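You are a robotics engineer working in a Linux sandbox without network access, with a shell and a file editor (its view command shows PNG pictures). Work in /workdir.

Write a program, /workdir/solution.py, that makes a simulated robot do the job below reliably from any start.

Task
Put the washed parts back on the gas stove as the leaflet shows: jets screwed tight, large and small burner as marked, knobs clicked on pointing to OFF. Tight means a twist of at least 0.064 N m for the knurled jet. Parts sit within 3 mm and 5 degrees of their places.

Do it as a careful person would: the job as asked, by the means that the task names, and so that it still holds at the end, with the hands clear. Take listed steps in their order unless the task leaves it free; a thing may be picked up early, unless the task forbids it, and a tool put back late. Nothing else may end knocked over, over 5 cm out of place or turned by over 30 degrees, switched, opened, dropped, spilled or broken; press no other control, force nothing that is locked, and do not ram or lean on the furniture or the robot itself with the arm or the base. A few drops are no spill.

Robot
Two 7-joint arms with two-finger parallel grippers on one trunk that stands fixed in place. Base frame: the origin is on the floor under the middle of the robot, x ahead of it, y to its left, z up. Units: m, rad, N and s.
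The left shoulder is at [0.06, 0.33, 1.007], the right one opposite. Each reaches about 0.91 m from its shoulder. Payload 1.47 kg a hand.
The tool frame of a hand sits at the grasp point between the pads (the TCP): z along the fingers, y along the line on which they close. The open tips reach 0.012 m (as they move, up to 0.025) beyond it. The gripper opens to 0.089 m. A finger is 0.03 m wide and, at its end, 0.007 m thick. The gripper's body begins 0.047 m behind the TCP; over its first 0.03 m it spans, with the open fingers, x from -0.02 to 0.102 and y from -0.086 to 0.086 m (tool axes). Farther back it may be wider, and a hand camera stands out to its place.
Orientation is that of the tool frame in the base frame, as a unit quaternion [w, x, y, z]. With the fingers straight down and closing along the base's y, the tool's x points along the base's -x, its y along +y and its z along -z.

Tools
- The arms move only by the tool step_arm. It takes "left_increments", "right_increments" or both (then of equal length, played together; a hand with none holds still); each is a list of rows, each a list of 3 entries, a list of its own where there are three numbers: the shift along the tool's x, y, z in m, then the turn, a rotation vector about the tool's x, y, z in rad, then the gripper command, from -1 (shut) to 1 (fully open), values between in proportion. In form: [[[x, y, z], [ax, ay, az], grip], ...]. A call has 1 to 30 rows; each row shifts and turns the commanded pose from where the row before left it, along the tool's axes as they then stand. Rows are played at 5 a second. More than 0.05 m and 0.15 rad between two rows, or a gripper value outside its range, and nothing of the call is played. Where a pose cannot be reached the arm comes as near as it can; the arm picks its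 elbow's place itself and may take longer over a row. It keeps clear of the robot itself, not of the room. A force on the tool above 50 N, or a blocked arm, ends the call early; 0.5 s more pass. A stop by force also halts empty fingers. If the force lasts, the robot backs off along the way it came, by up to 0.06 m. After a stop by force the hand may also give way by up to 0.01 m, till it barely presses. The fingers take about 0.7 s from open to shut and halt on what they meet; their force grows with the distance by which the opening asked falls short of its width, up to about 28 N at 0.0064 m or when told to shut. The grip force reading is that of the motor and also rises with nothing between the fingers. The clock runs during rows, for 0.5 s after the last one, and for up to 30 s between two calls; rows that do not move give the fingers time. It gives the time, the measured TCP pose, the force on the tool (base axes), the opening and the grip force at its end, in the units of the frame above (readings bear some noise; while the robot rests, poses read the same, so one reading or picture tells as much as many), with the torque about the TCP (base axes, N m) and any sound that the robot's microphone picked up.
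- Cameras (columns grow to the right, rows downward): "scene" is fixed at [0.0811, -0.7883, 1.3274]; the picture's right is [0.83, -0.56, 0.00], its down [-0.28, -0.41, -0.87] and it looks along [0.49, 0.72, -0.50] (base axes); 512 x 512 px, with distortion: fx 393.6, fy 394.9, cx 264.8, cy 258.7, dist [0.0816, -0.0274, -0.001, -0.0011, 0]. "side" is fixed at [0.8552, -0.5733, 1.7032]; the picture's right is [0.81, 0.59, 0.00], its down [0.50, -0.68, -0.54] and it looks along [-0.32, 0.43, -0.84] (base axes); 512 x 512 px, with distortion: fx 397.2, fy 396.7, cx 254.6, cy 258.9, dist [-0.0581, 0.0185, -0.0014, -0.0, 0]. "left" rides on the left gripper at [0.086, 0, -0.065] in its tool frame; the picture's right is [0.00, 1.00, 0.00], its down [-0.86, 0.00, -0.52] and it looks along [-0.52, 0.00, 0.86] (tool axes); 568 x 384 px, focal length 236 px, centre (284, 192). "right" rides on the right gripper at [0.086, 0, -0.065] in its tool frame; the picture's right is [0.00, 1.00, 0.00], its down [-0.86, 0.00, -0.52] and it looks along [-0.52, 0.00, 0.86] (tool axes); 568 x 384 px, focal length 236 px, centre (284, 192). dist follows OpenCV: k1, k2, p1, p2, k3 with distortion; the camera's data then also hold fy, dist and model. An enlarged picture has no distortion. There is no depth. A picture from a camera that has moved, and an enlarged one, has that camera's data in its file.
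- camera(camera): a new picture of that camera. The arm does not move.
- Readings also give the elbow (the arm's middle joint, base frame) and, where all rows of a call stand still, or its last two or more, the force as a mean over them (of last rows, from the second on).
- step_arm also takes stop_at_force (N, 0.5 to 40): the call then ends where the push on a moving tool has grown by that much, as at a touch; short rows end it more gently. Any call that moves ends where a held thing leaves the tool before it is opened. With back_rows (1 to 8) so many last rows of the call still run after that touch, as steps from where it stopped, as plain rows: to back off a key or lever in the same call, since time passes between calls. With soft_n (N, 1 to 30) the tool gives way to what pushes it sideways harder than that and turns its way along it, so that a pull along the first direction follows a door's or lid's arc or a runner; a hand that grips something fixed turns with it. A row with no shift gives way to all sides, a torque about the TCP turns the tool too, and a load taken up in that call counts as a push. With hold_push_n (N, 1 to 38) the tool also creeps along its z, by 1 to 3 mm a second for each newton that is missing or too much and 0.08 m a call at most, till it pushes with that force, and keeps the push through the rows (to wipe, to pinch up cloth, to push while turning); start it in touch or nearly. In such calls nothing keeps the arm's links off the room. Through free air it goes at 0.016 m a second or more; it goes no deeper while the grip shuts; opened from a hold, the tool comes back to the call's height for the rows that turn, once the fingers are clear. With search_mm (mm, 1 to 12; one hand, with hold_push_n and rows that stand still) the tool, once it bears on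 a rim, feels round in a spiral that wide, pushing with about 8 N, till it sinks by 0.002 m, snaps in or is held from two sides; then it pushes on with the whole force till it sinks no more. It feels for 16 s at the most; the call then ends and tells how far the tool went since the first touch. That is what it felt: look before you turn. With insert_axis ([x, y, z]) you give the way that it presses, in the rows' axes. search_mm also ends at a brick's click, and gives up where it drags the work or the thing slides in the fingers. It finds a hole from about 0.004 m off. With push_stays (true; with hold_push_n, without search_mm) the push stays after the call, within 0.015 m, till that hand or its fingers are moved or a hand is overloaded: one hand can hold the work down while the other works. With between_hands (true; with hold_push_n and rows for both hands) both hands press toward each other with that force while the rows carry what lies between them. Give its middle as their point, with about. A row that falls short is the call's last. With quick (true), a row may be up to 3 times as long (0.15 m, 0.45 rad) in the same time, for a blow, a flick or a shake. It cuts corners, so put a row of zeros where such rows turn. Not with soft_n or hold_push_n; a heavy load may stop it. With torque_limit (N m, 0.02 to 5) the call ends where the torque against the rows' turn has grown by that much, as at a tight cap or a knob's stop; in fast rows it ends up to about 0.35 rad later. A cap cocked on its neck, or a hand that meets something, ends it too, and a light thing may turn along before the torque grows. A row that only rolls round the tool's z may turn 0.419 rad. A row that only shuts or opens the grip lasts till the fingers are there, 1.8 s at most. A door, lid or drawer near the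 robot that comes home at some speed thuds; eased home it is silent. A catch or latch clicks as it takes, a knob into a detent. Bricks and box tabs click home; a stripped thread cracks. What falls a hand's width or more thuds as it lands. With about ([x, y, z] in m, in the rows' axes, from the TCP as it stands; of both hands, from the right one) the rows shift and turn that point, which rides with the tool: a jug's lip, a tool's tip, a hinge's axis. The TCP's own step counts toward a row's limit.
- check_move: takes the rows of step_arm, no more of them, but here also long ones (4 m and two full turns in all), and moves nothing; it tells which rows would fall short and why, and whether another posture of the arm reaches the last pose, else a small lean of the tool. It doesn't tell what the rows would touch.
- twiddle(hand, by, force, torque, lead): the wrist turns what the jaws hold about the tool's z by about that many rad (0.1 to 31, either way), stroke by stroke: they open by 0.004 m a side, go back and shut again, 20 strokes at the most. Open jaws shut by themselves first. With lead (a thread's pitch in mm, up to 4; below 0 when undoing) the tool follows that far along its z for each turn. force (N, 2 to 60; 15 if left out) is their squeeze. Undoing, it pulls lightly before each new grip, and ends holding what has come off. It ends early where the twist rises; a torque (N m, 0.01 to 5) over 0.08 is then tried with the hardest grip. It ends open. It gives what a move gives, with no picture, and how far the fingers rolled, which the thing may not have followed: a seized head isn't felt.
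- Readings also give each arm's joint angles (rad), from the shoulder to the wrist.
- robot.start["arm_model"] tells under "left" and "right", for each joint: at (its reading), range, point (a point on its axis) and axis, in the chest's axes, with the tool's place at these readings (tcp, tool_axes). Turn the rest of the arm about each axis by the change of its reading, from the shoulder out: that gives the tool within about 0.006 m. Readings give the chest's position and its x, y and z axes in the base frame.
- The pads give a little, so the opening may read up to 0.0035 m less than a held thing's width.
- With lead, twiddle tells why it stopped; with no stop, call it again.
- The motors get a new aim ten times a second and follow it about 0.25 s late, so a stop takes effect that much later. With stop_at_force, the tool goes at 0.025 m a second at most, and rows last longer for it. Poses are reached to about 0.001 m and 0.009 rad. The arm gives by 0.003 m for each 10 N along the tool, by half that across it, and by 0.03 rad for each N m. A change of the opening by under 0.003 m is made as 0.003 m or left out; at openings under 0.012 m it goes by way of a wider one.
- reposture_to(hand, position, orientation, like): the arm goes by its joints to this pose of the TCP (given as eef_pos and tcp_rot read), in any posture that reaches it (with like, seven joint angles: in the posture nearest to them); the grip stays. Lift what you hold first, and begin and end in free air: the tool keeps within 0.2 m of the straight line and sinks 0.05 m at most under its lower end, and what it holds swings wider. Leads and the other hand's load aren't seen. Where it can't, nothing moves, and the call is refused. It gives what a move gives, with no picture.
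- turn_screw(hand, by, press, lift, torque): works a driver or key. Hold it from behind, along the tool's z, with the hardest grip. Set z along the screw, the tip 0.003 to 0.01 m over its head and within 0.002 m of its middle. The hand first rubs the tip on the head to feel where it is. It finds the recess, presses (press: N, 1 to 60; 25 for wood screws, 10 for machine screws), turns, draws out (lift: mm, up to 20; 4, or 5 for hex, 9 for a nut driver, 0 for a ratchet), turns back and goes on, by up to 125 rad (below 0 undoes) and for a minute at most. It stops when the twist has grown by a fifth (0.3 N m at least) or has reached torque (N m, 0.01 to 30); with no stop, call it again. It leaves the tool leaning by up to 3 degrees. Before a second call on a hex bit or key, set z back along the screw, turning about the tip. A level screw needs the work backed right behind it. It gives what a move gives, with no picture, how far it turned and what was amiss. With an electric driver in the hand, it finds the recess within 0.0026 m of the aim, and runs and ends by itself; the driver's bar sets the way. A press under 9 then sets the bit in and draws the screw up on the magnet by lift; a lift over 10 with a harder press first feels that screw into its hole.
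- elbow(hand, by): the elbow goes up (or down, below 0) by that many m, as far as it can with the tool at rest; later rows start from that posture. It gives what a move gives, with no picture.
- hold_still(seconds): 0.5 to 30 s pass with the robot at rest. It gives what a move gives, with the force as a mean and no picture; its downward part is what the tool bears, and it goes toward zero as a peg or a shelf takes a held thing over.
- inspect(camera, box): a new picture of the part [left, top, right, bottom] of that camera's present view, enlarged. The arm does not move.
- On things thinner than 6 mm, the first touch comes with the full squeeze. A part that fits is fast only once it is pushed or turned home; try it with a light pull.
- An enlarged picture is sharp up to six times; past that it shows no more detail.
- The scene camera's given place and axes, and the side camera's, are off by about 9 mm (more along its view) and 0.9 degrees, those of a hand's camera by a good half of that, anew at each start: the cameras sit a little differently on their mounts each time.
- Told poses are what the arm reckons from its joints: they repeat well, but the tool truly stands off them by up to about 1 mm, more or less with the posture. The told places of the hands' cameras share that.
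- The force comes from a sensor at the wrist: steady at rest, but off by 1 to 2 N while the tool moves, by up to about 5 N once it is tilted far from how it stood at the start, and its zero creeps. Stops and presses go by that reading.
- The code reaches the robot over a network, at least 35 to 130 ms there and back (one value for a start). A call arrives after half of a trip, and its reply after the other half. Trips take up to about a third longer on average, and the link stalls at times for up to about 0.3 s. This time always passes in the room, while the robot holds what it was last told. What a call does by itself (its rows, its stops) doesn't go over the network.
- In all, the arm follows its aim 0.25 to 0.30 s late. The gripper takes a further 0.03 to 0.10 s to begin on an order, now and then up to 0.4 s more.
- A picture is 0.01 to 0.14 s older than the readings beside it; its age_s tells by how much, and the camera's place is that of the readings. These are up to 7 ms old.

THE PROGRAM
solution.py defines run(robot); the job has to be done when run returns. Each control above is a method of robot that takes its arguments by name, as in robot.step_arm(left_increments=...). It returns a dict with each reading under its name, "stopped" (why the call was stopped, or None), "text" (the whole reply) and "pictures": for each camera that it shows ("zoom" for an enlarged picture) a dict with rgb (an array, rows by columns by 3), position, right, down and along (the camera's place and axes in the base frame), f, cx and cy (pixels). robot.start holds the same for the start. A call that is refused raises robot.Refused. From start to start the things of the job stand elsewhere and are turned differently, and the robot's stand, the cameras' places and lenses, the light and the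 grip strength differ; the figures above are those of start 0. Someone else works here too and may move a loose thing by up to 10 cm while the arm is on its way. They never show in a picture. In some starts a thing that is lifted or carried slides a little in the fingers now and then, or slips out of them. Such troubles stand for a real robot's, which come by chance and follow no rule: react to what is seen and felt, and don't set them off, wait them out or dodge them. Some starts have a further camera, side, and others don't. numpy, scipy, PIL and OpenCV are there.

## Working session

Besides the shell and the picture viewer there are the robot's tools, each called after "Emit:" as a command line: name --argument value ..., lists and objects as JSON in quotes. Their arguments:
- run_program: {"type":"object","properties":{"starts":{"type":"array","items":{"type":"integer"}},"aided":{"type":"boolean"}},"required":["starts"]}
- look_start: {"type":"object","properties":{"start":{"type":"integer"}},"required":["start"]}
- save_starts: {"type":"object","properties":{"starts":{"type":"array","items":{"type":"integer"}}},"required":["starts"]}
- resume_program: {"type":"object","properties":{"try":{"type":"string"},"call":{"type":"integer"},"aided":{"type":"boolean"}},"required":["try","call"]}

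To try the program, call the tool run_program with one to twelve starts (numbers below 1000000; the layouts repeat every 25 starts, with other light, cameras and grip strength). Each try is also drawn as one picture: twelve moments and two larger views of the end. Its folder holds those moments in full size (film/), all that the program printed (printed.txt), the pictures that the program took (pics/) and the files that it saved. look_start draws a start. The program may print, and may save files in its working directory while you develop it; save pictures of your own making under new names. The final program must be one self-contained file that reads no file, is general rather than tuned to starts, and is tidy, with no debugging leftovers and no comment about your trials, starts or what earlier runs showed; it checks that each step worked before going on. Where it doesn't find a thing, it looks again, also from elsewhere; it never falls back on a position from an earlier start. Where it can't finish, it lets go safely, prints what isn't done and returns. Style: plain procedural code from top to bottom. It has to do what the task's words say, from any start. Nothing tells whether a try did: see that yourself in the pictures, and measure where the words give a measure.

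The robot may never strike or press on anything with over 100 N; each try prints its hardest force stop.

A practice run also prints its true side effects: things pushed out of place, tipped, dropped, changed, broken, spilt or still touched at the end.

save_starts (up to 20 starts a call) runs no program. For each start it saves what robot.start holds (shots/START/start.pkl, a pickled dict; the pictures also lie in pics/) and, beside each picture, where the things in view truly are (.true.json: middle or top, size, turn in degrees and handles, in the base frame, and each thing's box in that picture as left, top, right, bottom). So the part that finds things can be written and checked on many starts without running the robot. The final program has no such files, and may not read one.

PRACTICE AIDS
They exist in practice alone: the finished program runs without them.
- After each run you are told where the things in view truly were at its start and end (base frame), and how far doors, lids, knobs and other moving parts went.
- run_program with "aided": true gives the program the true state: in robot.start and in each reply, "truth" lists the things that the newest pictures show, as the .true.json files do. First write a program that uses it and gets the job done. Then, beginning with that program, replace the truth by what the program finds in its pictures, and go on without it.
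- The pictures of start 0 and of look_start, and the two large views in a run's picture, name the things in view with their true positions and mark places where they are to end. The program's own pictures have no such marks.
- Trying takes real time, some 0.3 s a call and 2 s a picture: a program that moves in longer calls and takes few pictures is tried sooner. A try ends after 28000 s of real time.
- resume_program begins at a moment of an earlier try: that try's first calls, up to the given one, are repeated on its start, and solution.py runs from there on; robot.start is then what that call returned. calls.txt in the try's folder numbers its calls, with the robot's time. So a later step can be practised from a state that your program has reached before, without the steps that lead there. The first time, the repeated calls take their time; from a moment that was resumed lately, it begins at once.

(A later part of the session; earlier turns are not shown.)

```bash
cd /workdir && cat p4_find.py p5_scene.py
```

```text
# ---------------------------------------------------------------- recognising parts

def family(kind):
    return kind.split()[-1]


def placed(part, points):
    """Points given in the part's frame, in the base frame."""
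    return part["pos"] + np.asarray(points) @ part["rot"].T


def apart(a, b):
    """Horizontal distance between two points."""
    return np.linalg.norm((a - b)[:2])


def lowest(part):
    return placed(part, MODELS[part["kind"]]["points"])[:, 2].min()


def resting(kind, spot, rot):
    """A part turned that way with its middle over the spot and its lowest point on the spot's level."""
    part = dict(kind=kind, pos=np.zeros(3), rot=rot)
    return dict(part, pos=spot - np.r_[middle(part)[:2], lowest(part)])


def circle(part, radius, height):
    """Points round the part's axis; radius and height are shares of the part's own."""
    model, a = MODELS[part["kind"]], np.linspace(0, 2 * np.pi, 24, endpoint=False)
    return placed(part, np.c_[np.cos(a), np.sin(a), np.ones(24)]
                  * [radius * model["radius"], radius * model["radius"], height * model["height"]])


def yellowness(rgb):
    return rgb @ [-0.55, 1.0, -0.45] / (rgb.mean(axis=-1) + 10)


def merit(part, view):
    """The fit's edge score, cut down where the colours are not those of such a part."""
    name = family(part["kind"])
    skin = colours(view, circle(part, *SKINS[name]))
    skin = skin[~np.isnan(skin[:, 0])]
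    if len(skin) < 12:
        return 0.0
    brass = np.percentile(yellowness(skin), 65) - np.percentile(yellowness(view["smooth"][::8, ::8]), [25, 50])
    fits = brass[0] > 0.04 if name in ("jet", "ring") else brass[1] < 0.05
    if name == "cap":
        inner, outer = (colours(view, circle(part, radius, 1.0)) + 10 for radius in (0.35, 0.8))
        fits = fits and np.median(np.abs(np.log(np.nan_to_num(inner / outer, nan=1.0)))) < 0.25
    return part["score"] * (1.0 if fits else 0.3)


def with_pointer(knob, view):
    """The knob with its frame turned so that the white mark lies on its x; its score is cut down if it shows none."""
    def contrast(guess):
        x, y = np.meshgrid(np.linspace(6, 13, 8), [-3.6, 0, 3.6])
        left, mark, right = np.nan_to_num(colours(view, placed(guess, np.dstack([x, y, 0 * x + 21]) * MM))).mean(axis=(1, 2))
        return mark - (left + right) / 2

    knob = max(knob, dict(knob, rot=knob["rot"] @ turn(UP * np.pi)), key=contrast)
    return knob if contrast(knob) > 45 else dict(knob, score=0.3 * knob["score"])


def attitudes(kind, fine, leans=()):
    """Rotations in which a part may lie: few for a first search, more for a fine one, and those with the given leans."""
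    def rotation(*angles):
        return Rotation.from_euler("ZXZ", angles, degrees=True).as_matrix()

    if kind == "jet":
        return [np.eye(3), rotation(0, 180, 0)] + [rotation(way, 90, 0) for way in range(90, 450, 20 if fine else 45)]
    yaws = dict(support=range(0, 90, 6 if fine else 15), knob=range(0, 180, 15 if fine else 45)).get(kind, [0])
    slopes = [5] if MODELS[kind]["radius"] > 0.05 else [13, 25] if fine else [20]
    tilts = [(0, 0)] + list(itertools.product(range(0, 360, 90), slopes))
    fallen = itertools.product(range(0, 360, 10 if kind != "support" else 15 if fine else 30), leans, yaws)
    return [rotation(way, slope, yaw - way) for way, slope in tilts for yaw in yaws] + [rotation(*a) for a in fallen]


def likely_spots(kind, view, spot, rots, count=4):
    """Where, round a spot and on its level, a wide view seems to show such a part in one of these rotations."""
    if kind == "jet":
        brass = yellowness(view["smooth"])
        _, _, stats, centres = cv2.connectedComponentsWithStats((brass > np.median(brass) + 0.06).astype(np.uint8))
        sizes = stats[:, 2:4].max(axis=1) * (view["eye"][2] - spot[2]) / view["f"]
        return [np.r_[on_level(view, centre, spot[2] + 0.008)[:2], spot[2]]
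                for centre, size in zip(centres, sizes) if 0.008 < size < 0.03]
    spots = []
    found = [part for rot in rots for part in sightings(resting(kind, spot, rot), view, 0.3, count)]
    for part in sorted(found, key=lambda p: -merit(p, view)):
        if merit(part, view) > 0.21 and all(apart(middle(part), s) > MODELS[kind]["radius"] for s in spots):
            spots.append(np.r_[middle(part)[:2], spot[2]])
    return spots[:count]


def identify(kind, view, spot, radius, rots):
    """The best fit of such a part to a close view, near the spot and one of the rotations; its score tells how good."""
    guesses = [part for rot in rots for part in sightings(resting(kind, spot, rot), view, radius)]
    guesses = sorted(guesses, key=lambda p: -merit(p, view))[:6]
    if not guesses:
        return dict(resting(kind, spot, np.eye(3)), score=0.0)
    if MODELS[kind]["radius"] > 0.05:
        guesses += [settle(guess, [view], 3.5 * MM, [10 * MM] * 3 + [0.2] * 3) for guess in guesses]
    part = fit(guesses, [view], MM, [3 * MM, 3 * MM, 6 * MM, 0.15, 0.15, 0.15])
    part["score"] = merit(part, view)
    return with_pointer(part, view) if kind == "knob" else part


def refit(part, views, radius, slack):
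    """A part whose pose is roughly known, fitted anew."""
    guesses = [part] + sightings(part, views[-1], radius, 2, level=slack[2] == 0)
    return fit(guesses, views, 0.8 * MM, slack)


# ---------------------------------------------------------------- finding the stove and the parts

def fixture(scene, kind, place):
    stove = scene["stove"]
    return dict(kind=kind, pos=placed(stove, place), rot=stove["rot"])


def in_stove_frame(scene, points):
    return (points - scene["stove"]["pos"]) @ scene["stove"]["rot"]


def set_stove(scene, left, right, place):
    """Set the stove's frame from where a left and a right fixture stand; place is the left one's in that frame."""
    across = unit((left - right) * [1, 1, 0])
    rot = np.c_[np.cross(across, UP), across, UP]
    scene["stove"] = dict(pos=(left + right) / 2 - rot[:, 0] * place[0], rot=rot)


def overview(hand, eye):
    """Picture the worktop under a place, from straight above if the arm allows, clear of the fingers."""
    spot = eye + [0.07, 0, -0.35]
    sight = (spot - eye) @ tool_rot(0, LOOK_DOWN) + CAMERA_AT
    rots = [tool_rot(0, tilt) for tilt in (LOOK_DOWN, 20, 10, 0, 40)]
    rot = next((rot for rot in rots if strain(hand, spot - rot @ sight, rot) < np.inf), rots[0])
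    fly(hand, spot - rot @ sight, rot)
    return photograph(hand, spot, 0.14)


def find_stove(scene, hand):
    """Find the stove by its two burner posts and the knob stems in front of them."""
    for x, y, z in ((0.6, -0.05, 0), (0.6, 0.1, 0), (0.5, -0.2, 0), (0.7, -0.1, 0), (0.6, -0.05, 0.08)):
        view = overview(hand, np.array([x, y, WORKTOP_GUESS + 0.38 + z]))
        for lift in (0, 0.02, -0.02, 0.04, -0.04):
            guess = resting("post", np.array([x + 0.07, y, WORKTOP_GUESS - TABLE + lift]), np.eye(3))
            posts = [settle(post, [view], MM, [3 * MM] * 2 + [0] * 4) for post in sightings(guess, view, 0.3, 8)]
            for left, right in itertools.permutations(sorted(posts, key=lambda p: -p["score"])[:4], 2):
                if np.linalg.norm(left["pos"] - right["pos"] - np.subtract(*POSTS)) > 0.06:
                    continue
                if abs(apart(left["pos"], right["pos"]) - 2 * POSTS[0][1]) > 0.006:
                    continue
                set_stove(scene, left["pos"], right["pos"], POSTS[0])
                stems = [fixture(scene, "stem", place) for place in STEMS]
                stems = [refit(stem, [photograph(hand, middle(stem), 0.03)], 0.012, [4 * MM] * 3 + [0] * 3) for stem in stems]
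                trace(hand, "stove", lift, scene["stove"]["pos"], left["score"], right["score"], [s["score"] for s in stems])
                if min(part["score"] for part in [left, right] + stems) > 0.3:
                    return
    raise Trouble("the stove was not found")


def calibrate(scene, hand):
    """Find how the hand's camera sits on its mount by viewing the stems from all round. Returns where they stand."""
    take_turn(scene, hand)
    stems = [fixture(scene, "stem", place) for place in STEMS]
    spots = np.array([middle(stem) for stem in stems])
    target = spots.mean(axis=0)
    seen = []

    def misfit(x):
        errors = [x[:3] / 0.02, x[3:6] / 0.04, (x[6:] - spots.ravel()) / 0.1]
        for view, k, pixel in seen:
            eye, axes = mounted(view["picture"], x[:6])
            point = x[6 + 3 * k:9 + 3 * k]
            error = project(dict(view, eye=eye, axes=axes), point) - pixel
            errors.append(error / view["f"] * np.linalg.norm(point - eye) / MM)
        return np.concatenate(errors)

    solution = np.r_[np.zeros(6), spots.ravel()]
    stations = [(0, 31, 0.3), (0, 0, 0.2), (-85, 0, 0.15), (-60, 35, 0.2), (60, 35, 0.2), (85, 0, 0.15), (0, 0, 0.14)]
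    for count, (twist, tilt, distance) in enumerate(stations * 2, 1):
        rot = tool_rot(outward(hand, target) + twist, tilt)
        fly(hand, aimed(target, rot, distance), rot)
        for k, stem in enumerate(stems):
            guess = dict(stem, pos=stem["pos"] + solution[6 + 3 * k:9 + 3 * k] - spots[k])
            view = photograph(hand, middle(guess), 0.025)
            found = refit(guess, [view], 0.02, [4 * MM] * 3 + [0] * 3)
            if found["score"] > 0.35:
                seen.append((view, k, project(view, middle(found))))
        solution = least_squares(misfit, solution, x_scale=MM, loss="soft_l1", f_scale=0.3).x
        hand["mount"] = solution[:6]
        errors = np.abs(misfit(solution)[12:]).reshape(-1, 2).max(axis=1)
        if count >= len(stations) and (errors < 0.6).sum() >= 11:
            trace(hand, "mount", solution[:3] / MM, np.degrees(solution[3:6]), solution[6:], np.round(errors, 2))
            return solution[6:].reshape(2, 3) - UP * MODELS["stem"]["height"] / 2
    raise Trouble("the %s camera could not be calibrated" % hand["name"])


def align(scene):
    """Calibrate both hands, and bring what they tell into one frame in which the stove is then set."""
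    hands = scene["hands"][::-1]
    seen = [calibrate(scene, hand) for hand in hands]
    set_stove(scene, *np.mean(seen, axis=0), STEMS[0])
    for hand, stems in zip(hands, seen):
        bias = (np.mean(seen, axis=0) - stems).mean(axis=0)
        hand.update(bias=bias, at=hand["at"] + bias, pos=hand["pos"] + bias, stove=scene["stove"])


def label_mark(scene, hand, place):
    """Higher for LARGE than for SMALL: the one begins with letters that are empty on top, the other ends in them."""
    view = photograph(hand, placed(scene["stove"], place), 0.035)
    x, y = np.meshgrid(np.arange(15, -15, -0.25), np.arange(35, -35, -0.25), indexing="ij")
    grey = np.nan_to_num(colours(view, placed(scene["stove"], place + np.dstack([x, y, 0 * x]) * MM)).mean(axis=2))
    ink = cv2.morphologyEx(grey, cv2.MORPH_BLACKHAT, np.ones((15, 15)))
    ink = np.maximum(ink - 0.35 * np.percentile(ink, 99), 0)
    rows, cols = (np.searchsorted(np.cumsum(ink.sum(axis=k)), ink.sum() * np.array([0.01, 0.99])) for k in (1, 0))
    top = ink[rows[0]:(rows[0] + rows[1]) // 2, cols[0]:cols[1]].sum(axis=0)
    return (top[-len(top) // 3:].sum() - top[:len(top) // 3].sum()) / (top.sum() + 1e-6)


def read_labels(scene, hand):
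    """The burner sizes, left and right, as the labels in front of them tell."""
    rot = tool_rot(0, LOOK_DOWN)
    for offset in ((0, 0, 0.25), (-0.05, 0, 0.21), (-0.03, 0.06, 0.3)):
        fly(hand, placed(scene["stove"], np.mean(LABELS, axis=0) + offset) - rot @ CAMERA_AT, rot)
        left, right = (label_mark(scene, hand, place) for place in LABELS)
        trace(hand, "labels", left, right)
        if abs(left - right) > 0.1:
            return ["large", "small"] if left > right else ["small", "large"]
    raise Trouble("the burners' labels could not be read")


def park(hand):
    """Take the hand out of the way, high up on its own side."""
    unwind(hand, 0.3)
    rise(hand, FREE_AIR)
    move(hand, np.array([0.42, 0.45 * hand["side"], FREE_AIR + 0.06]), tool_rot(0, 0))


def take_turn(scene, hand):
    """Make room for this hand to work."""
    if scene["busy"] is not hand:
        park(scene["busy"])
        scene["busy"] = hand


def overlapping(a, b):
    """Whether two sightings lie too close together to be different parts."""
    sizes = [MODELS[part["kind"]]["radius"] for part in (a, b)]
    if min(sizes) < 0.04 < max(sizes):
        return False
    return apart(middle(a), middle(b)) < 0.6 * sum(sizes)


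def floor_at(scene, point):
    """The height of the stove's top, the mat or the table at a point."""
    x, y, _ = in_stove_frame(scene, point)
    tops = [top for x0, x1, y0, y1, top in SLABS if x0 < x < x1 and y0 < y < y1]
    return scene["stove"]["pos"][2] + max(tops + [TABLE])


def grounded(scene, part, view):
    """The part, slid up along the line of sight if it seems to lie deeper than the worktop."""
    floor = min(floor_at(scene, point) for point in circle(part, 1.0, 0.5))
    sight = view["eye"] - middle(part)
    return dict(part, pos=part["pos"] + sight / sight[2] * max(floor - lowest(part), 0))


def missing(scene, kind):
    return STOCK[kind] - sum(part["kind"] == kind for part in scene["parts"])


def look_over(scene, hand, eye, search):
    """Picture the worktop from one place and add the missing parts that show on or near the mat."""
    view = overview(hand, eye)
    fixtures = [fixture(scene, "post", place) for place in POSTS] + [fixture(scene, "stem", place) for place in STEMS]
    (x0, x1, y0, y1, _), reach = SLABS[0], search["reach"]
    for kind, level in itertools.product(STOCK, scene["stove"]["pos"][2] + np.array(search["levels"])):
        if not missing(scene, kind):
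            continue
        leans = search["leans"].get(family(kind), ())
        for spot in likely_spots(kind, view, np.r_[eye[:2] + [0.07, 0], level], attitudes(kind, False, leans)):
            spot = on_level(view, project(view, spot), floor_at(scene, spot))
            x, y, _ = in_stove_frame(scene, spot)
            guess = resting(kind, spot, np.eye(3))
            if not (x0 - reach < x < x1 + 0.07 and y0 - reach < y < y1 + reach) or abs(spot[2] - level) > 0.02:
                continue
            if not missing(scene, kind) or any(overlapping(guess, other) for other in scene["parts"] + fixtures):
                continue
            close = photograph(hand, middle(guess), MODELS[kind]["radius"] + 0.018)
            part = identify(kind, close, spot, 0.018, attitudes(kind, True, leans))
            trace(hand, "seen", part)
            if part["score"] > SURE[family(kind)]:
                scene["parts"].append(dict(grounded(scene, part, close), seated=False))


def survey(scene, kinds, search, near=None):
    """Look the worktop over till all parts of these kinds are known; near is a place to begin at."""
    side = scene["busy"]["side"]
    places = [(x, y * side, search["height"]) for k, y in enumerate(search["columns"]) for x in search["rows"][::(-1) ** k]]
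    if near is not None:
        places.sort(key=lambda place: apart(placed(scene["stove"], place) + [0.07, 0, 0], near) > 0.16)
    for place in places:
        if any(missing(scene, kind) for kind in kinds):
            hand, eye = scene["hands"][int(place[1] < 0)], placed(scene["stove"], place)
            take_turn(scene, hand)
            rise(hand, eye[2] - 0.12)
            look_over(scene, hand, eye, search)
```

```bash
cd /workdir && cat p6_plan.py dbg.py; ls runs | tail -40
```

```text
# ---------------------------------------------------------------- planning grasps

def height_map(scene, margin, without=()):
    """The height of all known things on a grid over the worktop, each widened by the margin."""
    stove = scene["stove"]
    heights = np.full((600, 900), TABLE, np.float32)
    for x0, x1, y0, y1, top in SLABS:
        (i0, j0), (i1, j1) = cells(np.array([[x0, y0], [x1, y1]]))
        heights[i0:i1 + 1, j0:j1 + 1] = top
    (i0, j0), (_, j1) = cells(np.array([[LEAFLET[0], -LEAFLET[1]], LEAFLET]))
    heights[i0:, j0:j1] = np.minimum(TABLE + 1.8 * CELL * np.arange(len(heights) - i0), 0.3)[:, None]
    things = [fixture(scene, "post", place) for place in POSTS] + [fixture(scene, "stem", place) for place in STEMS]
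    for part in things + [part for part in scene["parts"] if not any(part is other for other in without)]:
        points = in_stove_frame(scene, placed(part, MODELS[part["kind"]]["cloud"]))
        np.maximum.at(heights, tuple(cells(points).T), points[:, 2].astype(np.float32))
    size = 2 * int(round(margin / CELL)) + 1
    return dict(stove=stove, heights=cv2.dilate(heights, cv2.getStructuringElement(cv2.MORPH_ELLIPSE, (size, size))))


def cells(points):
    return np.clip(np.rint(points[..., :2] / CELL) + [400, 450], 0, [599, 899]).astype(int)


def clearance(ground, cloud, pos, rot):
    """How far the lowest-lying of the points that ride with the tool is above the things under it."""
    points = in_stove_frame(ground, pos + cloud @ rot.T)
    return (points[:, 2] - ground["heights"][tuple(cells(points).T)]).min()


@functools.lru_cache(maxsize=None)
def hand_cloud(*openings):
    """Points on the gripper (tool frame) with its jaws at these openings."""
    points = [lattice((-0.02, -0.055, -0.047), (0.102, 0.055, -0.047), 0.01),
              lattice((0.102, -0.055, -0.077), (0.102, 0.055, -0.047), 0.015),
              lattice((-0.04, -0.045, -0.3), (-0.04, 0.045, -0.077), 0.012)]
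    for opening, side in itertools.product(openings, (-1, 1)):
        for back in np.r_[0, 4, 8:70:6] * MM:
            thick = np.interp(back, [0, 0.004, 0.008, 0.03, 0.05, 0.06], [0.007, 0.008, 0.015, 0.018, 0.032, 0.047])
            z = tip_reach(opening) - back
            points.append(lattice((-0.015, side * opening / 2, z), (0.015, side * (opening / 2 + thick), z), 0.0075))
    return np.vstack(points)


@functools.lru_cache(maxsize=None)
def grasps(kind, makeshift=False):
    """The ways to hold a part, each with its cost, the TCP's pose in the part's frame and the width between the pads."""
    found = []
    for grip in MAKESHIFT_GRIPS.get(family(kind), []) if makeshift else [GRIPS[family(kind)]]:
        band = np.linspace(*grip["band"], 21)[:, None] * UP
        centre = band.mean(axis=0)
        width = grip.get("width", 2 * MODELS[kind]["radius"] / MM) * MM
        for tilt, across, depth in itertools.product(grip["tilts"], (0, -5, 5, -9, 9), (1.8, 3, 4.3, 7)):
            rot = tool_rot(0, tilt)
            # The middle of the band lies `across` from the pads' middle line and `depth` from their tips.
            tip = centre - rot[:, 0] * across + rot[:, 2] * depth
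            on_pad = (band - tip) @ rot
            cover = np.clip(np.minimum(14 - abs(on_pad[:, 0]), -on_pad[:, 2]) / 3, 0, 1).mean()
            if cover < 0.45 or (abs(tilt) < 60 and tip[2] - grip.get("span", 15) * abs(rot[2, 0]) < grip["lowest"]):
                continue
            cost = 3 * (1 - cover) + (across / 14) ** 2 + depth / 60 + abs(rot[2, 0] * rot[2, 2]) / 2 + makeshift
            for (x, y), angles in itertools.product(grip.get("off", [(0, 0)]), grip.get("turns", [(0, 0)])):
                spin = Rotation.from_euler("xz", angles, degrees=True).as_matrix()
                pos = centre * MM + spin @ ((tip - centre + [x, -y, 0]) * MM - rot[:, 2] * tip_reach(width))
                found.append(dict(cost=cost, pos=pos, rot=spin @ rot, width=width, makeshift=makeshift))
    return found


def surroundings(scene, without):
    """Height maps for roomy to tight grasps, each with the jaws' gap to the part and its extra cost."""
    return [(height_map(scene, margin * MM, without), gap * MM, extra) for margin, gap, extra in ((6, 8, 0), (4, 5, 1), (2, 3, 3))]


def best_pose(hand, part, grasp, around, slack=0, steady=0):
    """The easiest clear tool pose for a grasp of the part, of all that the part's symmetry allows.

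    slack (mm) eases the demands on room and reach, steady is the cost of turning the hand away from how it stands."""
    copies = dict(knob=1, support=4).get(part["kind"], 24)
    rots = part["rot"]
    if copies == 24 and 10 < lean(rots) < 170:
        slope = np.cross(UP, rots[:, 2]) @ rots
        rots = rots @ turn(UP * np.arctan2(slope[1], slope[0]))
    rots = rots @ turn(np.outer(np.arange(copies) * 2 * np.pi / copies, UP))
    poss, rots = part["pos"] + rots @ grasp["pos"], rots @ grasp["rot"]
    usable = (rots[:, 2, 2] < 0.02) & (abs(rots[:, 2, 1]) < 0.7) & (rots[:, 2, 0] > -0.75)
    poss, rots = poss[usable], rots[usable]
    best = dict(cost=np.inf)
    if usable.any() and not (grasp["makeshift"] and "on" in part):
        costs = strain(hand, np.array([poss, poss + UP * (0.02 + part.get("entry", 0))]), rots, slack).max(axis=0)
        costs += 4 * rots[:, 2, 1] ** 2 + steady * (3 - (rots * hand["rot"]).sum(axis=(1, 2)))
        width = grasp["width"]
        for (ground, gap, extra), k in itertools.product(around, np.argsort(costs)):
            if costs[k] + extra < best["cost"]:
                cloud = hand_cloud(width, min(width + 2 * gap, FULL_OPENING))
                lack = 0.9 - clearance(ground, cloud, poss[k], rots[k]) / MM
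                cost = costs[k] + extra + 2 * max(lack, 0)
                if lack < slack and cost < best["cost"]:
                    best = dict(cost=cost, hand=hand, pos=poss[k], rot=rots[k], gap=gap)
    return best


def stopovers(scene, part):
    """Free places on the stove's top at which the part could be set down and taken anew."""
    ground = height_map(scene, 0.008, [part])
    yaws = range(0, 360, 45) if toppled(part) else (0, 90, -90) if part["kind"] == "knob" else [0]
    rots = [turn(UP * yaw) for yaw in np.radians(yaws)]
    if part["kind"] == "jet" and lean(part["rot"]) > 45:
        rots += [turn(UP * yaw) @ turn([0, np.pi / 2, 0]) for yaw in np.radians([90, -90])]
    for rot, (x, y) in itertools.product(rots, STOPOVERS):
        stop = resting(part["kind"], placed(scene["stove"], (x, y, 0)), scene["stove"]["rot"] @ rot)
        fits = MODELS[part["kind"]]["radius"] < min(x - SLABS[-1][0], SLABS[-1][3] - abs(y)) - 0.01
        if fits and clearance(ground, MODELS[part["kind"]]["cloud"], stop["pos"], stop["rot"]) > -MM:
            yield stop


def tipped(stop):
    """A pose on the rim of a burner base's foot, from which it drops upright onto the stopover."""
    rim, spin = placed(stop, (0, -BASE_FOOT, 0)), turn(stop["rot"][:, 0] * np.radians(BASE_RIGHTING))
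    return dict(stop, pos=rim + spin @ (stop["pos"] - rim), rot=spin @ stop["rot"], ends=stop)


def plan_for(scene, part, seat):
    """The first move on the best route of a part to its seat: how to take it, and where to put it."""
    def station(pose, around):
        holds = [best_pose(hand, pose, grasp, around) for grasp, hand in ways]
        return dict(pose=pose, holds=holds, costs=np.array([hold["cost"] for hold in holds]))

    def doubt(grasp, hand):
        failed = [plan["grasp"]["rot"] for plan in scene["failed"] if plan["hand"] is hand]
        return 0.2 * (hand is not scene["busy"]) + 0.7 * len(failed) ** 2 + sum(np.allclose(grasp["rot"], rot) for rot in failed)

    def cost_of(route):
        return sum((firmness + a["costs"] + b["costs"]).min() + 1 for a, b in zip(route, route[1:]))

    around, around_seat = surroundings(scene, [part]), surroundings(scene, [part, seat["on"]])
    ways = []
    for makeshift in (False, True):
        ways += itertools.product(grasps(part["kind"], makeshift), scene["hands"])
        firmness = np.array([grasp["cost"] + doubt(grasp, hand) for grasp, hand in ways])
        route = [station(part, around), station(seat, around_seat)]
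        if cost_of(route) > 3.5 and toppled(part):
            route = min([route] + [[route[0], station(tipped(stop), around)] for stop in stopovers(scene, part)], key=cost_of)
        elif cost_of(route) > 3.5:
            stops = [station(stop, around) for stop in stopovers(scene, part)]
            route = min(([route[0], *between, route[1]] for n in range(4) for between in itertools.permutations(stops, n)),
                        key=cost_of)
        if route[0]["costs"].min() < 2.5 and cost_of(route) < 12:
            break
    if cost_of(route) == np.inf:
        raise Trouble("no way was found to take hold of the %s" % part["kind"])
    k = np.argmin(firmness + route[0]["costs"] + route[1]["costs"])
    plan = dict(route[0]["holds"][k], grasp=ways[k][0], end_rot=route[1]["holds"][k]["rot"], target=route[1]["pose"])
    trace(plan["hand"], "plan", plan, cost_of(route), len(route))
    scene["latest"] = [plan]
    return plan


def seat_for(scene, kind, fixed):
    """Where a part belongs at a post or stem, with the piece that it goes on."""
    name, height, entry = SEATS[family(kind)]
    on = [part for part in scene["parts"] + [fixed]
          if family(part["kind"]) == name and part.get("seated", True) and apart(part["pos"], fixed["pos"]) < 0.01]
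    if not on:
        raise Trouble("the %s that the %s goes on is not in place" % (name, kind))
    rot = fixed["rot"] @ turn(UP * np.pi / 4 * (kind == "support"))
    return dict(kind=kind, pos=np.r_[on[0]["pos"][:2], fixed["pos"][2] + height * MM], rot=rot, on=on[0], entry=entry * MM)

np.set_printoptions(precision=4, suppress=True, linewidth=250)
_KIND={'knurled jet':'jet','drip dish':'dish','gas knob':'knob','pan support':'support'}
def _kind(n): return _KIND.get(n) or n.replace('burner ','').replace('flame ','')
def _truth(hand):
    rb=hand["robot"]
    if 'truth' not in rb.start: return []
    T=[]
    for cam in ('side' if 'side' in rb.start['pictures'] else 'scene',):
        t=rb.camera(camera=cam).get('truth',[]);T+=t['things'] if isinstance(t,dict) else t
    return T
def _tilt(r): return np.degrees(np.arctan2(r[2,0],-r[2,2]))
def _fmt(hand,x):
    if isinstance(x,dict) and 'kind' in x:
        s='%s[%s l%.1f y%.0f s%.2f]'%(x['kind'],np.round(x['pos'],4),lean(x['rot']),np.degrees(np.arctan2(x['rot'][1,0],x['rot'][0,0])),x.get('score',-1))
        return s
    if isinstance(x,dict) and 'end_rot' in x:
        return 'cost %.1f gap %.0f pick h%.0f t%.0f end h%.0f t%.0f -> %s'%(x['cost'],x['gap']*1e3,heading_of(x['rot']),_tilt(x['rot']),heading_of(x['end_rot']),_tilt(x['end_rot']),_fmt(hand,x['target']))
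    if isinstance(x,(np.ndarray,float,list)):
        try: return str(np.round(x,4))
        except Exception: pass
    return str(x)
_TROUBLES=[];_CAP=6
_LOG=open('log.txt','w',buffering=1)
def trace(hand, tag, *a):
    if tag=="TROUBLE":
        _TROUBLES.append(1)
        if len(_TROUBLES)>=_CAP: globals()['MAX_TRIES']=0
    if tag == "play":
        r = hand["reply"]
        extra = [l[:160] for l in r['text'].split('\n') if not l.startswith(('left_', 'right_', 'chest', 'time_s', 'stopped')) and 'joints allow' not in l and 'stops so far' not in l]
        p=posture(hand,hand['at'],hand['axes'])
        s="  %6.1f %s n%d at %s h%.0f t%.0f err %s F %s T %s w %.1f q %s e%.2f est %.3f %s %s %s %s" % (r["time_s"], hand["name"][0], a[0], hand["at"],heading_of(hand['axes']),_tilt(hand['axes']), np.round((hand["at"] - hand["pos"]) * 1e3, 1), hand["force"], hand["torque"], hand["opening"] * 1e3,np.degrees(hand['joints']).round().astype(int),elbow_out(hand),p[0],np.round(p[1:]).astype(int), a[1] or "", (r["stopped"] or "")[:90], " | ".join(extra))
    else:
        s="# %s %s "%(hand['name'][0],tag)+' '.join(_fmt(hand,x) for x in a)
        if tag.startswith('!'):
            if _VIEWS and tag!='!down':
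                v=_VIEWS[-1];im=cv2.resize(v['picture']['rgb'],None,fx=1.5,fy=1.5,interpolation=cv2.INTER_CUBIC)[...,::-1].copy()
                for p in project(v,visible_edges(a[0],v)[0]): cv2.circle(im,tuple(int(q) for q in np.clip((p+.5)*1.5*16-8,-1e6,1e6)),14,(0,0,255),-1,cv2.LINE_AA,4)
                cv2.imwrite('ov_%03d.jpg'%len(_VIEWS),im);s+=' ov%d'%len(_VIEWS)
            T=[t for t in _truth(hand) if _kind(t['name'])==a[0]['kind']]
            if T:
                t=min(T,key=lambda t:np.linalg.norm(np.array(t['centre'])-middle(a[0])))
                s+='  TRUE err %s tilt %s yaw %s'%(np.round((middle(a[0])-t['centre'])*1e3,1),t['tilt'],t['yaw'])
    _LOG.write(s+'\n')
_VIEWS=[]
_photograph=photograph
def photograph(*a):
    v=_photograph(*a)
    if len(_VIEWS)>3: _VIEWS[-4]=None
    _VIEWS.append(v)
    import pickle
    pickle.dump((dict(v['picture'],rgb=cv2.imencode('.png',v['picture']['rgb'])[1]),a[0]['mount'],v['tool'],v['opening'],a[0]['bias'],a[0]['stove']),open('view_%03d.pkl'%len(_VIEWS),'wb'))
    return v
021_start17
023_start12
024_start12
025_start13
026_start18
026_start19
026_start20
026_start21
026_start22
026_start23
026_start24
026_start40
028_start28
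028_start30
028_start31
028_start32
028_start34
028_start45
029_start35
029_start36
029_start37
029_start38
029_start39
029_start49
030_start38
031_start1
031_start2
032_start0
032_start1
032_start11
032_start12
032_start13
032_start14
032_start2
032_start3
032_start4
032_start6
032_start8
032_start9
tmp
```

```bash
cd /workdir && grep -n "knob" runs/032_start2/log.txt | cut -c1-260 | tail -70
```

```text
562:# r seen knob[[ 0.7023 -0.4381  0.7597] l132.3 y-62 s0.20]
563:# r seen knob[[ 0.6432 -0.5302  0.7476] l2.0 y-64 s0.05]
566:# r seen knob[[ 0.8187 -0.4379  0.7701] l25.3 y129 s0.07]
568:# r seen knob[[ 0.7885 -0.4469  0.759 ] l17.2 y-43 s0.09]
570:# r seen knob[[ 0.7452 -0.4443  0.774 ] l22.5 y-138 s0.30]
571:# r seen knob[[ 0.8017 -0.3865  0.7762] l34.6 y-146 s0.08]
572:# r seen knob[[ 0.7901 -0.4535  0.759 ] l12.2 y36 s0.05]
574:# r seen knob[[ 0.546  -0.1867  0.7656] l138.7 y167 s0.16]
576:# r seen knob[[ 0.5122 -0.2839  0.7297] l9.9 y-90 s0.07]
577:# r seen knob[[ 0.3704 -0.2968  0.7515] l126.4 y-154 s0.12]
579:# r seen knob[[ 0.538  -0.0846  0.7702] l123.6 y137 s0.14]
583:# r seen knob[[ 0.6475 -0.1481  0.8256] l133.2 y60 s0.15]
584:# r seen knob[[ 0.6491 -0.0611  0.821 ] l137.2 y145 s0.17]
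586:# r seen knob[[ 0.6573 -0.1471  0.8265] l133.7 y-21 s0.16]
587:# r seen knob[[ 0.6574 -0.0639  0.8311] l125.3 y-165 s0.18]
594:# l seen knob[[ 0.6571 -0.0555  0.8261] l138.9 y10 s0.16]
595:# l seen knob[[ 0.658  -0.1409  0.8306] l126.3 y-15 s0.18]
596:# l seen knob[[ 0.6845 -0.2041  0.8009] l9.9 y-92 s0.04]
600:# l seen knob[[ 0.6502 -0.1437  0.8201] l139.2 y44 s0.17]
601:# l seen knob[[ 0.6479 -0.0566  0.8262] l131.9 y105 s0.15]
603:# l seen knob[[ 0.5349 -0.1332  0.7726] l131.9 y52 s0.18]
604:# l seen knob[[ 0.5309 -0.081   0.7631] l18.7 y90 s0.07]
605:# l seen knob[[ 0.3612 -0.0482  0.7635] l148.8 y-125 s0.20]
606:# l seen knob[[ 0.4993 -0.1658  0.7586] l19.7 y94 s0.07]
607:# l seen knob[[ 0.4989 -0.2362  0.7434] l9.1 y93 s0.05]
609:# l seen knob[[0.4199 0.1083 0.7477] l35.5 y-90 s0.07]
610:# l seen knob[[0.4994 0.2012 0.7505] l14.5 y91 s0.06]
612:# l seen knob[[0.7014 0.2142 0.7701] l118.6 y-126 s0.21]
613:# l seen knob[[0.7086 0.1559 0.7519] l123.5 y-60 s0.20]
614:# l seen knob[[0.6702 0.1794 0.7547] l20.8 y-89 s0.03]
618:# l seen knob[[0.7436 0.2274 0.7693] l19.3 y-43 s0.10]
619:# l seen knob[[0.8034 0.1678 0.7704] l29.3 y-37 s0.08]
620:# l seen knob[[0.7898 0.2353 0.7608] l14.9 y158 s0.05]
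621:# l seen knob[[0.8254 0.1469 0.7685] l24.6 y-50 s0.07]
623:# l seen knob[[0.786  0.2282 0.7522] l14.4 y44 s0.08]
624:# l seen knob[[0.794  0.2353 0.7563] l22.6 y50 s0.06]
626:# l seen knob[[0.8504 0.4921 0.756 ] l20.1 y0 s0.03]
627:# l seen knob[[0.8179 0.2199 0.7751] l25.2 y-129 s0.07]
629:# l seen knob[[0.8601 0.4955 0.7466] l2.7 y-58 s0.07]
630:# l seen knob[[0.8594 0.4925 0.7511] l26.9 y-23 s0.06]
631:# l seen knob[[0.8401 0.198  0.7492] l126.7 y-135 s0.49]
632:# r plan cost 0.3 gap 8 pick h-46 t1 end h0 t0 -> knob[[ 0.6241 -0.1552  0.8111] l0.0 y0 s-1.00] 6.1214 2
636:# r !look knob[[0.5164 0.0449 0.7498] l0.2 y-47 s0.72] ov371
637:#   locate knob[[0.5164 0.0449 0.7498] l0.2 y-47 s0.72] knob[[0.5164 0.0449 0.7498] l0.0 y-47 s0.70]
638:# r plan cost 0.3 gap 8 pick h-47 t-0 end h0 t0 -> knob[[ 0.6241 -0.1552  0.8111] l0.0 y0 s-1.00] 5.9114 2
642:# r !near knob[[0.5163 0.0448 0.7499] l0.2 y-47 s0.59] ov372
643:#   locate knob[[0.5164 0.0448 0.7499] l0.2 y-47 s0.62] knob[[0.5164 0.0448 0.7499] l0.0 y-47 s0.61]
644:#   locate knob[[0.5164 0.0448 0.7499] l0.2 y-47 s0.62] knob[[0.5164 0.0448 0.7499] l0.0 y-47 s0.61]
645:# r !hover knob[[0.5164 0.0448 0.7499] l0.0 y-47 s0.61] ov372
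653:# r locate knob[[0.5169 0.045  0.8083] l1.5 y-46 s0.61] knob[[0.5164 0.0455 0.8066] l0.2 y-46 s0.60]
654:# r !hold knob[[0.5164 0.0455 0.8066] l0.2 y-46 s0.60] moved [-0.7252 -0.6302  0.6512] [ 0.0609 -0.0524  0.0535] ov373
660:# r locate knob[[ 0.6252 -0.1558  0.8391] l3.6 y1 s0.64] knob[[ 0.6247 -0.1558  0.8371] l0.2 y1 s0.62]
661:# r !hold knob[[ 0.6247 -0.1558  0.8371] l0.2 y1 s0.62] moved [ 0.6591  0.5166 -0.8854] [ 0.1785 -0.1997 -0.5412] ov375
677:# r !down knob[[ 0.6227 -0.1552  0.8256] l0.2 y1 s-1.00] [-1.251  -0.0681 14.4767] False
680:# r locate knob[[ 0.6249 -0.1554  0.8392] l2.9 y0 s0.65] knob[[ 0.6245 -0.1554  0.8376] l0.2 y0 s0.64]
681:# r !hold knob[[ 0.6245 -0.1554  0.8376] l0.2 y0 s0.64] moved [ 0.4188 -0.0547 -0.7026] [-0.1194 -0.1129  0.0195] ov376
697:# r !down knob[[ 0.6247 -0.1549  0.8279] l0.4 y0 s-1.00] [ 0.7852  0.3067 16.7822] False
700:# r locate knob[[ 0.6258 -0.1553  0.8379] l2.1 y1 s0.65] knob[[ 0.6253 -0.1553  0.8365] l0.4 y1 s0.64]
701:# r !hold knob[[ 0.6253 -0.1553  0.8365] l0.4 y1 s0.64] moved [-0.3931 -0.016   0.4889] [ 0.0131 -0.5089 -0.3687] ov377
716:# r !down knob[[ 0.6258 -0.1548  0.8273] l0.4 y1 s-1.00] [ 0.4027  0.3649 16.1909] False
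719:# r locate knob[[ 0.6228 -0.1548  0.8383] l2.3 y0 s0.64] knob[[ 0.6224 -0.1548  0.837 ] l0.6 y-0 s0.63]
720:# r !hold knob[[ 0.6224 -0.1548  0.837 ] l0.6 y-0 s0.63] moved [-0.1818  0.0136 -0.0922] [ 0.0629 -0.2393  0.1532] ov378
736:# r !down knob[[ 0.6229 -0.156   0.827 ] l0.1 y-0 s-1.00] [ 0.1582 -0.7332 15.8818] False
739:# r locate knob[[ 0.6246 -0.1538  0.8372] l0.8 y-0 s0.66] knob[[ 0.6245 -0.1538  0.8368] l0.4 y-0 s0.65]
740:# r !hold knob[[ 0.6245 -0.1538  0.8368] l0.4 y-0 s0.65] moved [ 0.1782  0.3713 -0.0181] [ 0.0873 -0.1528  0.0596] ov379
755:# r !down knob[[ 0.6242 -0.1535  0.8264] l0.4 y-0 s-1.00] [ 0.2437  0.148  15.3037] False
758:# r locate knob[[ 0.6253 -0.1559  0.839 ] l3.1 y0 s0.63] knob[[ 0.6248 -0.156   0.8373] l0.4 y0 s0.62]
759:# r !hold knob[[ 0.6248 -0.156   0.8373] l0.4 y0 s0.62] moved [-0.1901 -0.2417 -0.4215] [-0.1355 -0.1899 -0.0999] ov380
774:# r !down knob[[ 0.6243 -0.1574  0.8267] l0.2 y0 s-1.00] [ 0.1939 -0.8318 15.6215] False
776:# r TROUBLE the knob does not go down into its place
```

```bash
cd /workdir && grep -h "pressed" runs/02[689]*/log.txt runs/03*/log.txt | cut -c1-200; for d in runs/02[689]* runs/03*; do echo $d $(grep -c "pressed" $d/log.txt); done
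```

```text
# l pressed [-3.5  3.1 18.4] [-0.595   0.3907 -1.1213] 4.4
# r pressed [5.7 3.3 0. ] [-0.8997 -0.2424 -0.884 ] 6.9
# r pressed [-2.8 -1.6 16.8] [-0.6592 -0.1075 -1.0365] 6.3
# l pressed [ 2.4 -3.1  1. ] [-0.9343  1.0265 -1.147 ] 4.6
# r pressed [-1.8 -2.3 17. ] [ 2.0127 -0.1805 -3.5489] 5.0
# r pressed [-2.7 -0.1 16. ] [-1.1705  0.083  -2.2194] 5.7
# r pressed [-1.4 -1.2 16. ] [-0.752   0.0176 -1.8277] 3.2
# l pressed [-2.3  2.6 15.8] [-1.0563  0.0847 -1.889 ] 3.6
# r pressed [-3.3 -1.9 17.4] [-0.5872 -0.0403 -0.0015] 3.7
# r pressed [-1.1 -0.7 14.5] [-1.5002 -0.5624 -1.4691] 6.0
# r pressed [-3.4 -2.7 17.9] [-0.7201 -0.5172 -1.6786] 2.9
# r pressed [-3.7 -1.1 18.8] [-0.5207  0.1232 -1.4383] 3.3
# l pressed [-4.   2.  18.9] [-0.6117  0.1981 -1.0361] 5.0
# l pressed [-2.2  2.7 17.5] [ 0.5935  0.5747 -1.4706] 5.2
# r pressed [-4.4 -1.3 19.4] [-0.5173 -0.0781 -0.8405] 3.7
# r pressed [-4.1 -1.3 17.6] [-0.8037  0.332  -1.0977] 7.0
# l pressed [-1.1  1.3 16. ] [ 1.0698 -0.1259 -1.5079] 5.3
# r pressed [-3.3 -1.6 16.4] [-0.6552  0.2523 -1.2721] 5.4
# r pressed [-2.4 -2.8 17. ] [-0.5696 -0.2759 -1.0243] 5.9
# l pressed [ 4.  -4.4  1.7] [-1.2686  0.5223 -1.3847] 6.0
# l pressed [-3.8  2.9 19.5] [-0.7297  0.453  -1.7452] 4.4
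# r pressed [6.1 2.2 5.8] [-1.3603 -0.4249 -2.0943] 4.2
# r pressed [-3.8 -2.9 20.4] [-1.2138 -0.0323 -1.1837] 5.1
# r pressed [-2.9 -0.8 18.2] [-0.8996 -0.0898 -0.3116] 6.8
# r pressed [-1.9 -1.5 16.8] [-0.5343  0.0156 -1.3055] 4.0
# r pressed [-3.4 -0.8 16.3] [-0.3978  0.2043 -0.1807] 4.2
# l pressed [-1.1  1.6 14.4] [0.1053 0.0081 0.3947] 4.9
# r pressed [-3.6 -1.6 19.1] [-0.3944  0.2313 -1.4706] 6.5
# r pressed [-2.3 -2.2 16.4] [-0.1427  0.0672 -0.0763] 4.3
# l pressed [-1.8  2.1 18.3] [-1.1438  0.0672 -1.6502] 3.1
# r pressed [-3.1 -2.2 16.3] [ 0.1326  0.2333 -0.9019] 5.7
# r pressed [0.3 0.1 8.2] [-1.1782  0.0655 -1.4139] 4.6
# l pressed [-3.5  3.4 18.9] [-1.0729  0.2407 -0.4509] 4.7
# l pressed [-1.9  1.9 14.5] [-1.0169 -0.223  -0.936 ] 4.9
# r pressed [-3.5 -2.2 16.4] [-0.7698  0.0332 -1.9251] 4.0
# r pressed [-3.2 -1.9 17.1] [-0.3624  0.0942 -0.5   ] 4.6
# r pressed [-2.9 -1.1 18.3] [-0.4327  0.0189 -0.5669] 5.1
# r pressed [-3.3 -1.1 17.3] [-0.8108  0.0774 -0.932 ] 5.9
# l pressed [-2.2  1.8 16.4] [-0.7177  0.295  -0.7318] 8.1
# l pressed [-1.7  1.4 15.4] [-0.7196 -0.1021 -1.4383] 5.7
# r pressed [-4.2 -2.1 19.9] [-0.6619 -0.1444 -1.579 ] 8.2
# r pressed [-4.  -1.3 24.3] [-0.751   0.5319 10.9767] 0.2
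# r pressed [-2.2 -0.3 25. ] [ 0.1852  0.4067 12.8822] 0.1
# r pressed [-3.5 -1.5 26.8] [ 0.1027  0.2649 12.1909] 0.0
# r pressed [-4.  -1.7 26.1] [ 0.0582 -0.7332 12.3818] 0.1
# r pressed [-3.9 -1.4 24.6] [-0.1563  0.748  12.1037] 0.2
# r pressed [-3.5 -1.7 24.4] [ 0.0939 -0.3318 12.6215] 0.1
# l pressed [-2.8  2.8 16.8] [-0.905   0.265  -1.8386] 4.4
runs/026_start18 2
runs/026_start19 2
runs/026_start20 0
runs/026_start21 2
runs/026_start22 2
runs/026_start23 2
runs/026_start24 2
runs/026_start40 2
runs/028_start28 2
runs/028_start30 2
runs/028_start31 2
runs/028_start32 2
runs/028_start34 2
runs/028_start45 2
runs/029_start35 2
runs/029_start36 2
runs/029_start37 2
runs/029_start38 0
runs/029_start39 2
runs/029_start49 2
runs/030_start38 2
runs/031_start1 0
runs/031_start2 0
runs/032_start0 0
runs/032_start1 1
runs/032_start11 0
runs/032_start12 1
runs/032_start13 0
runs/032_start14 1
runs/032_start2 6
runs/032_start3 0
runs/032_start4 0
runs/032_start6 1
runs/032_start8 0
runs/032_start9 0
```

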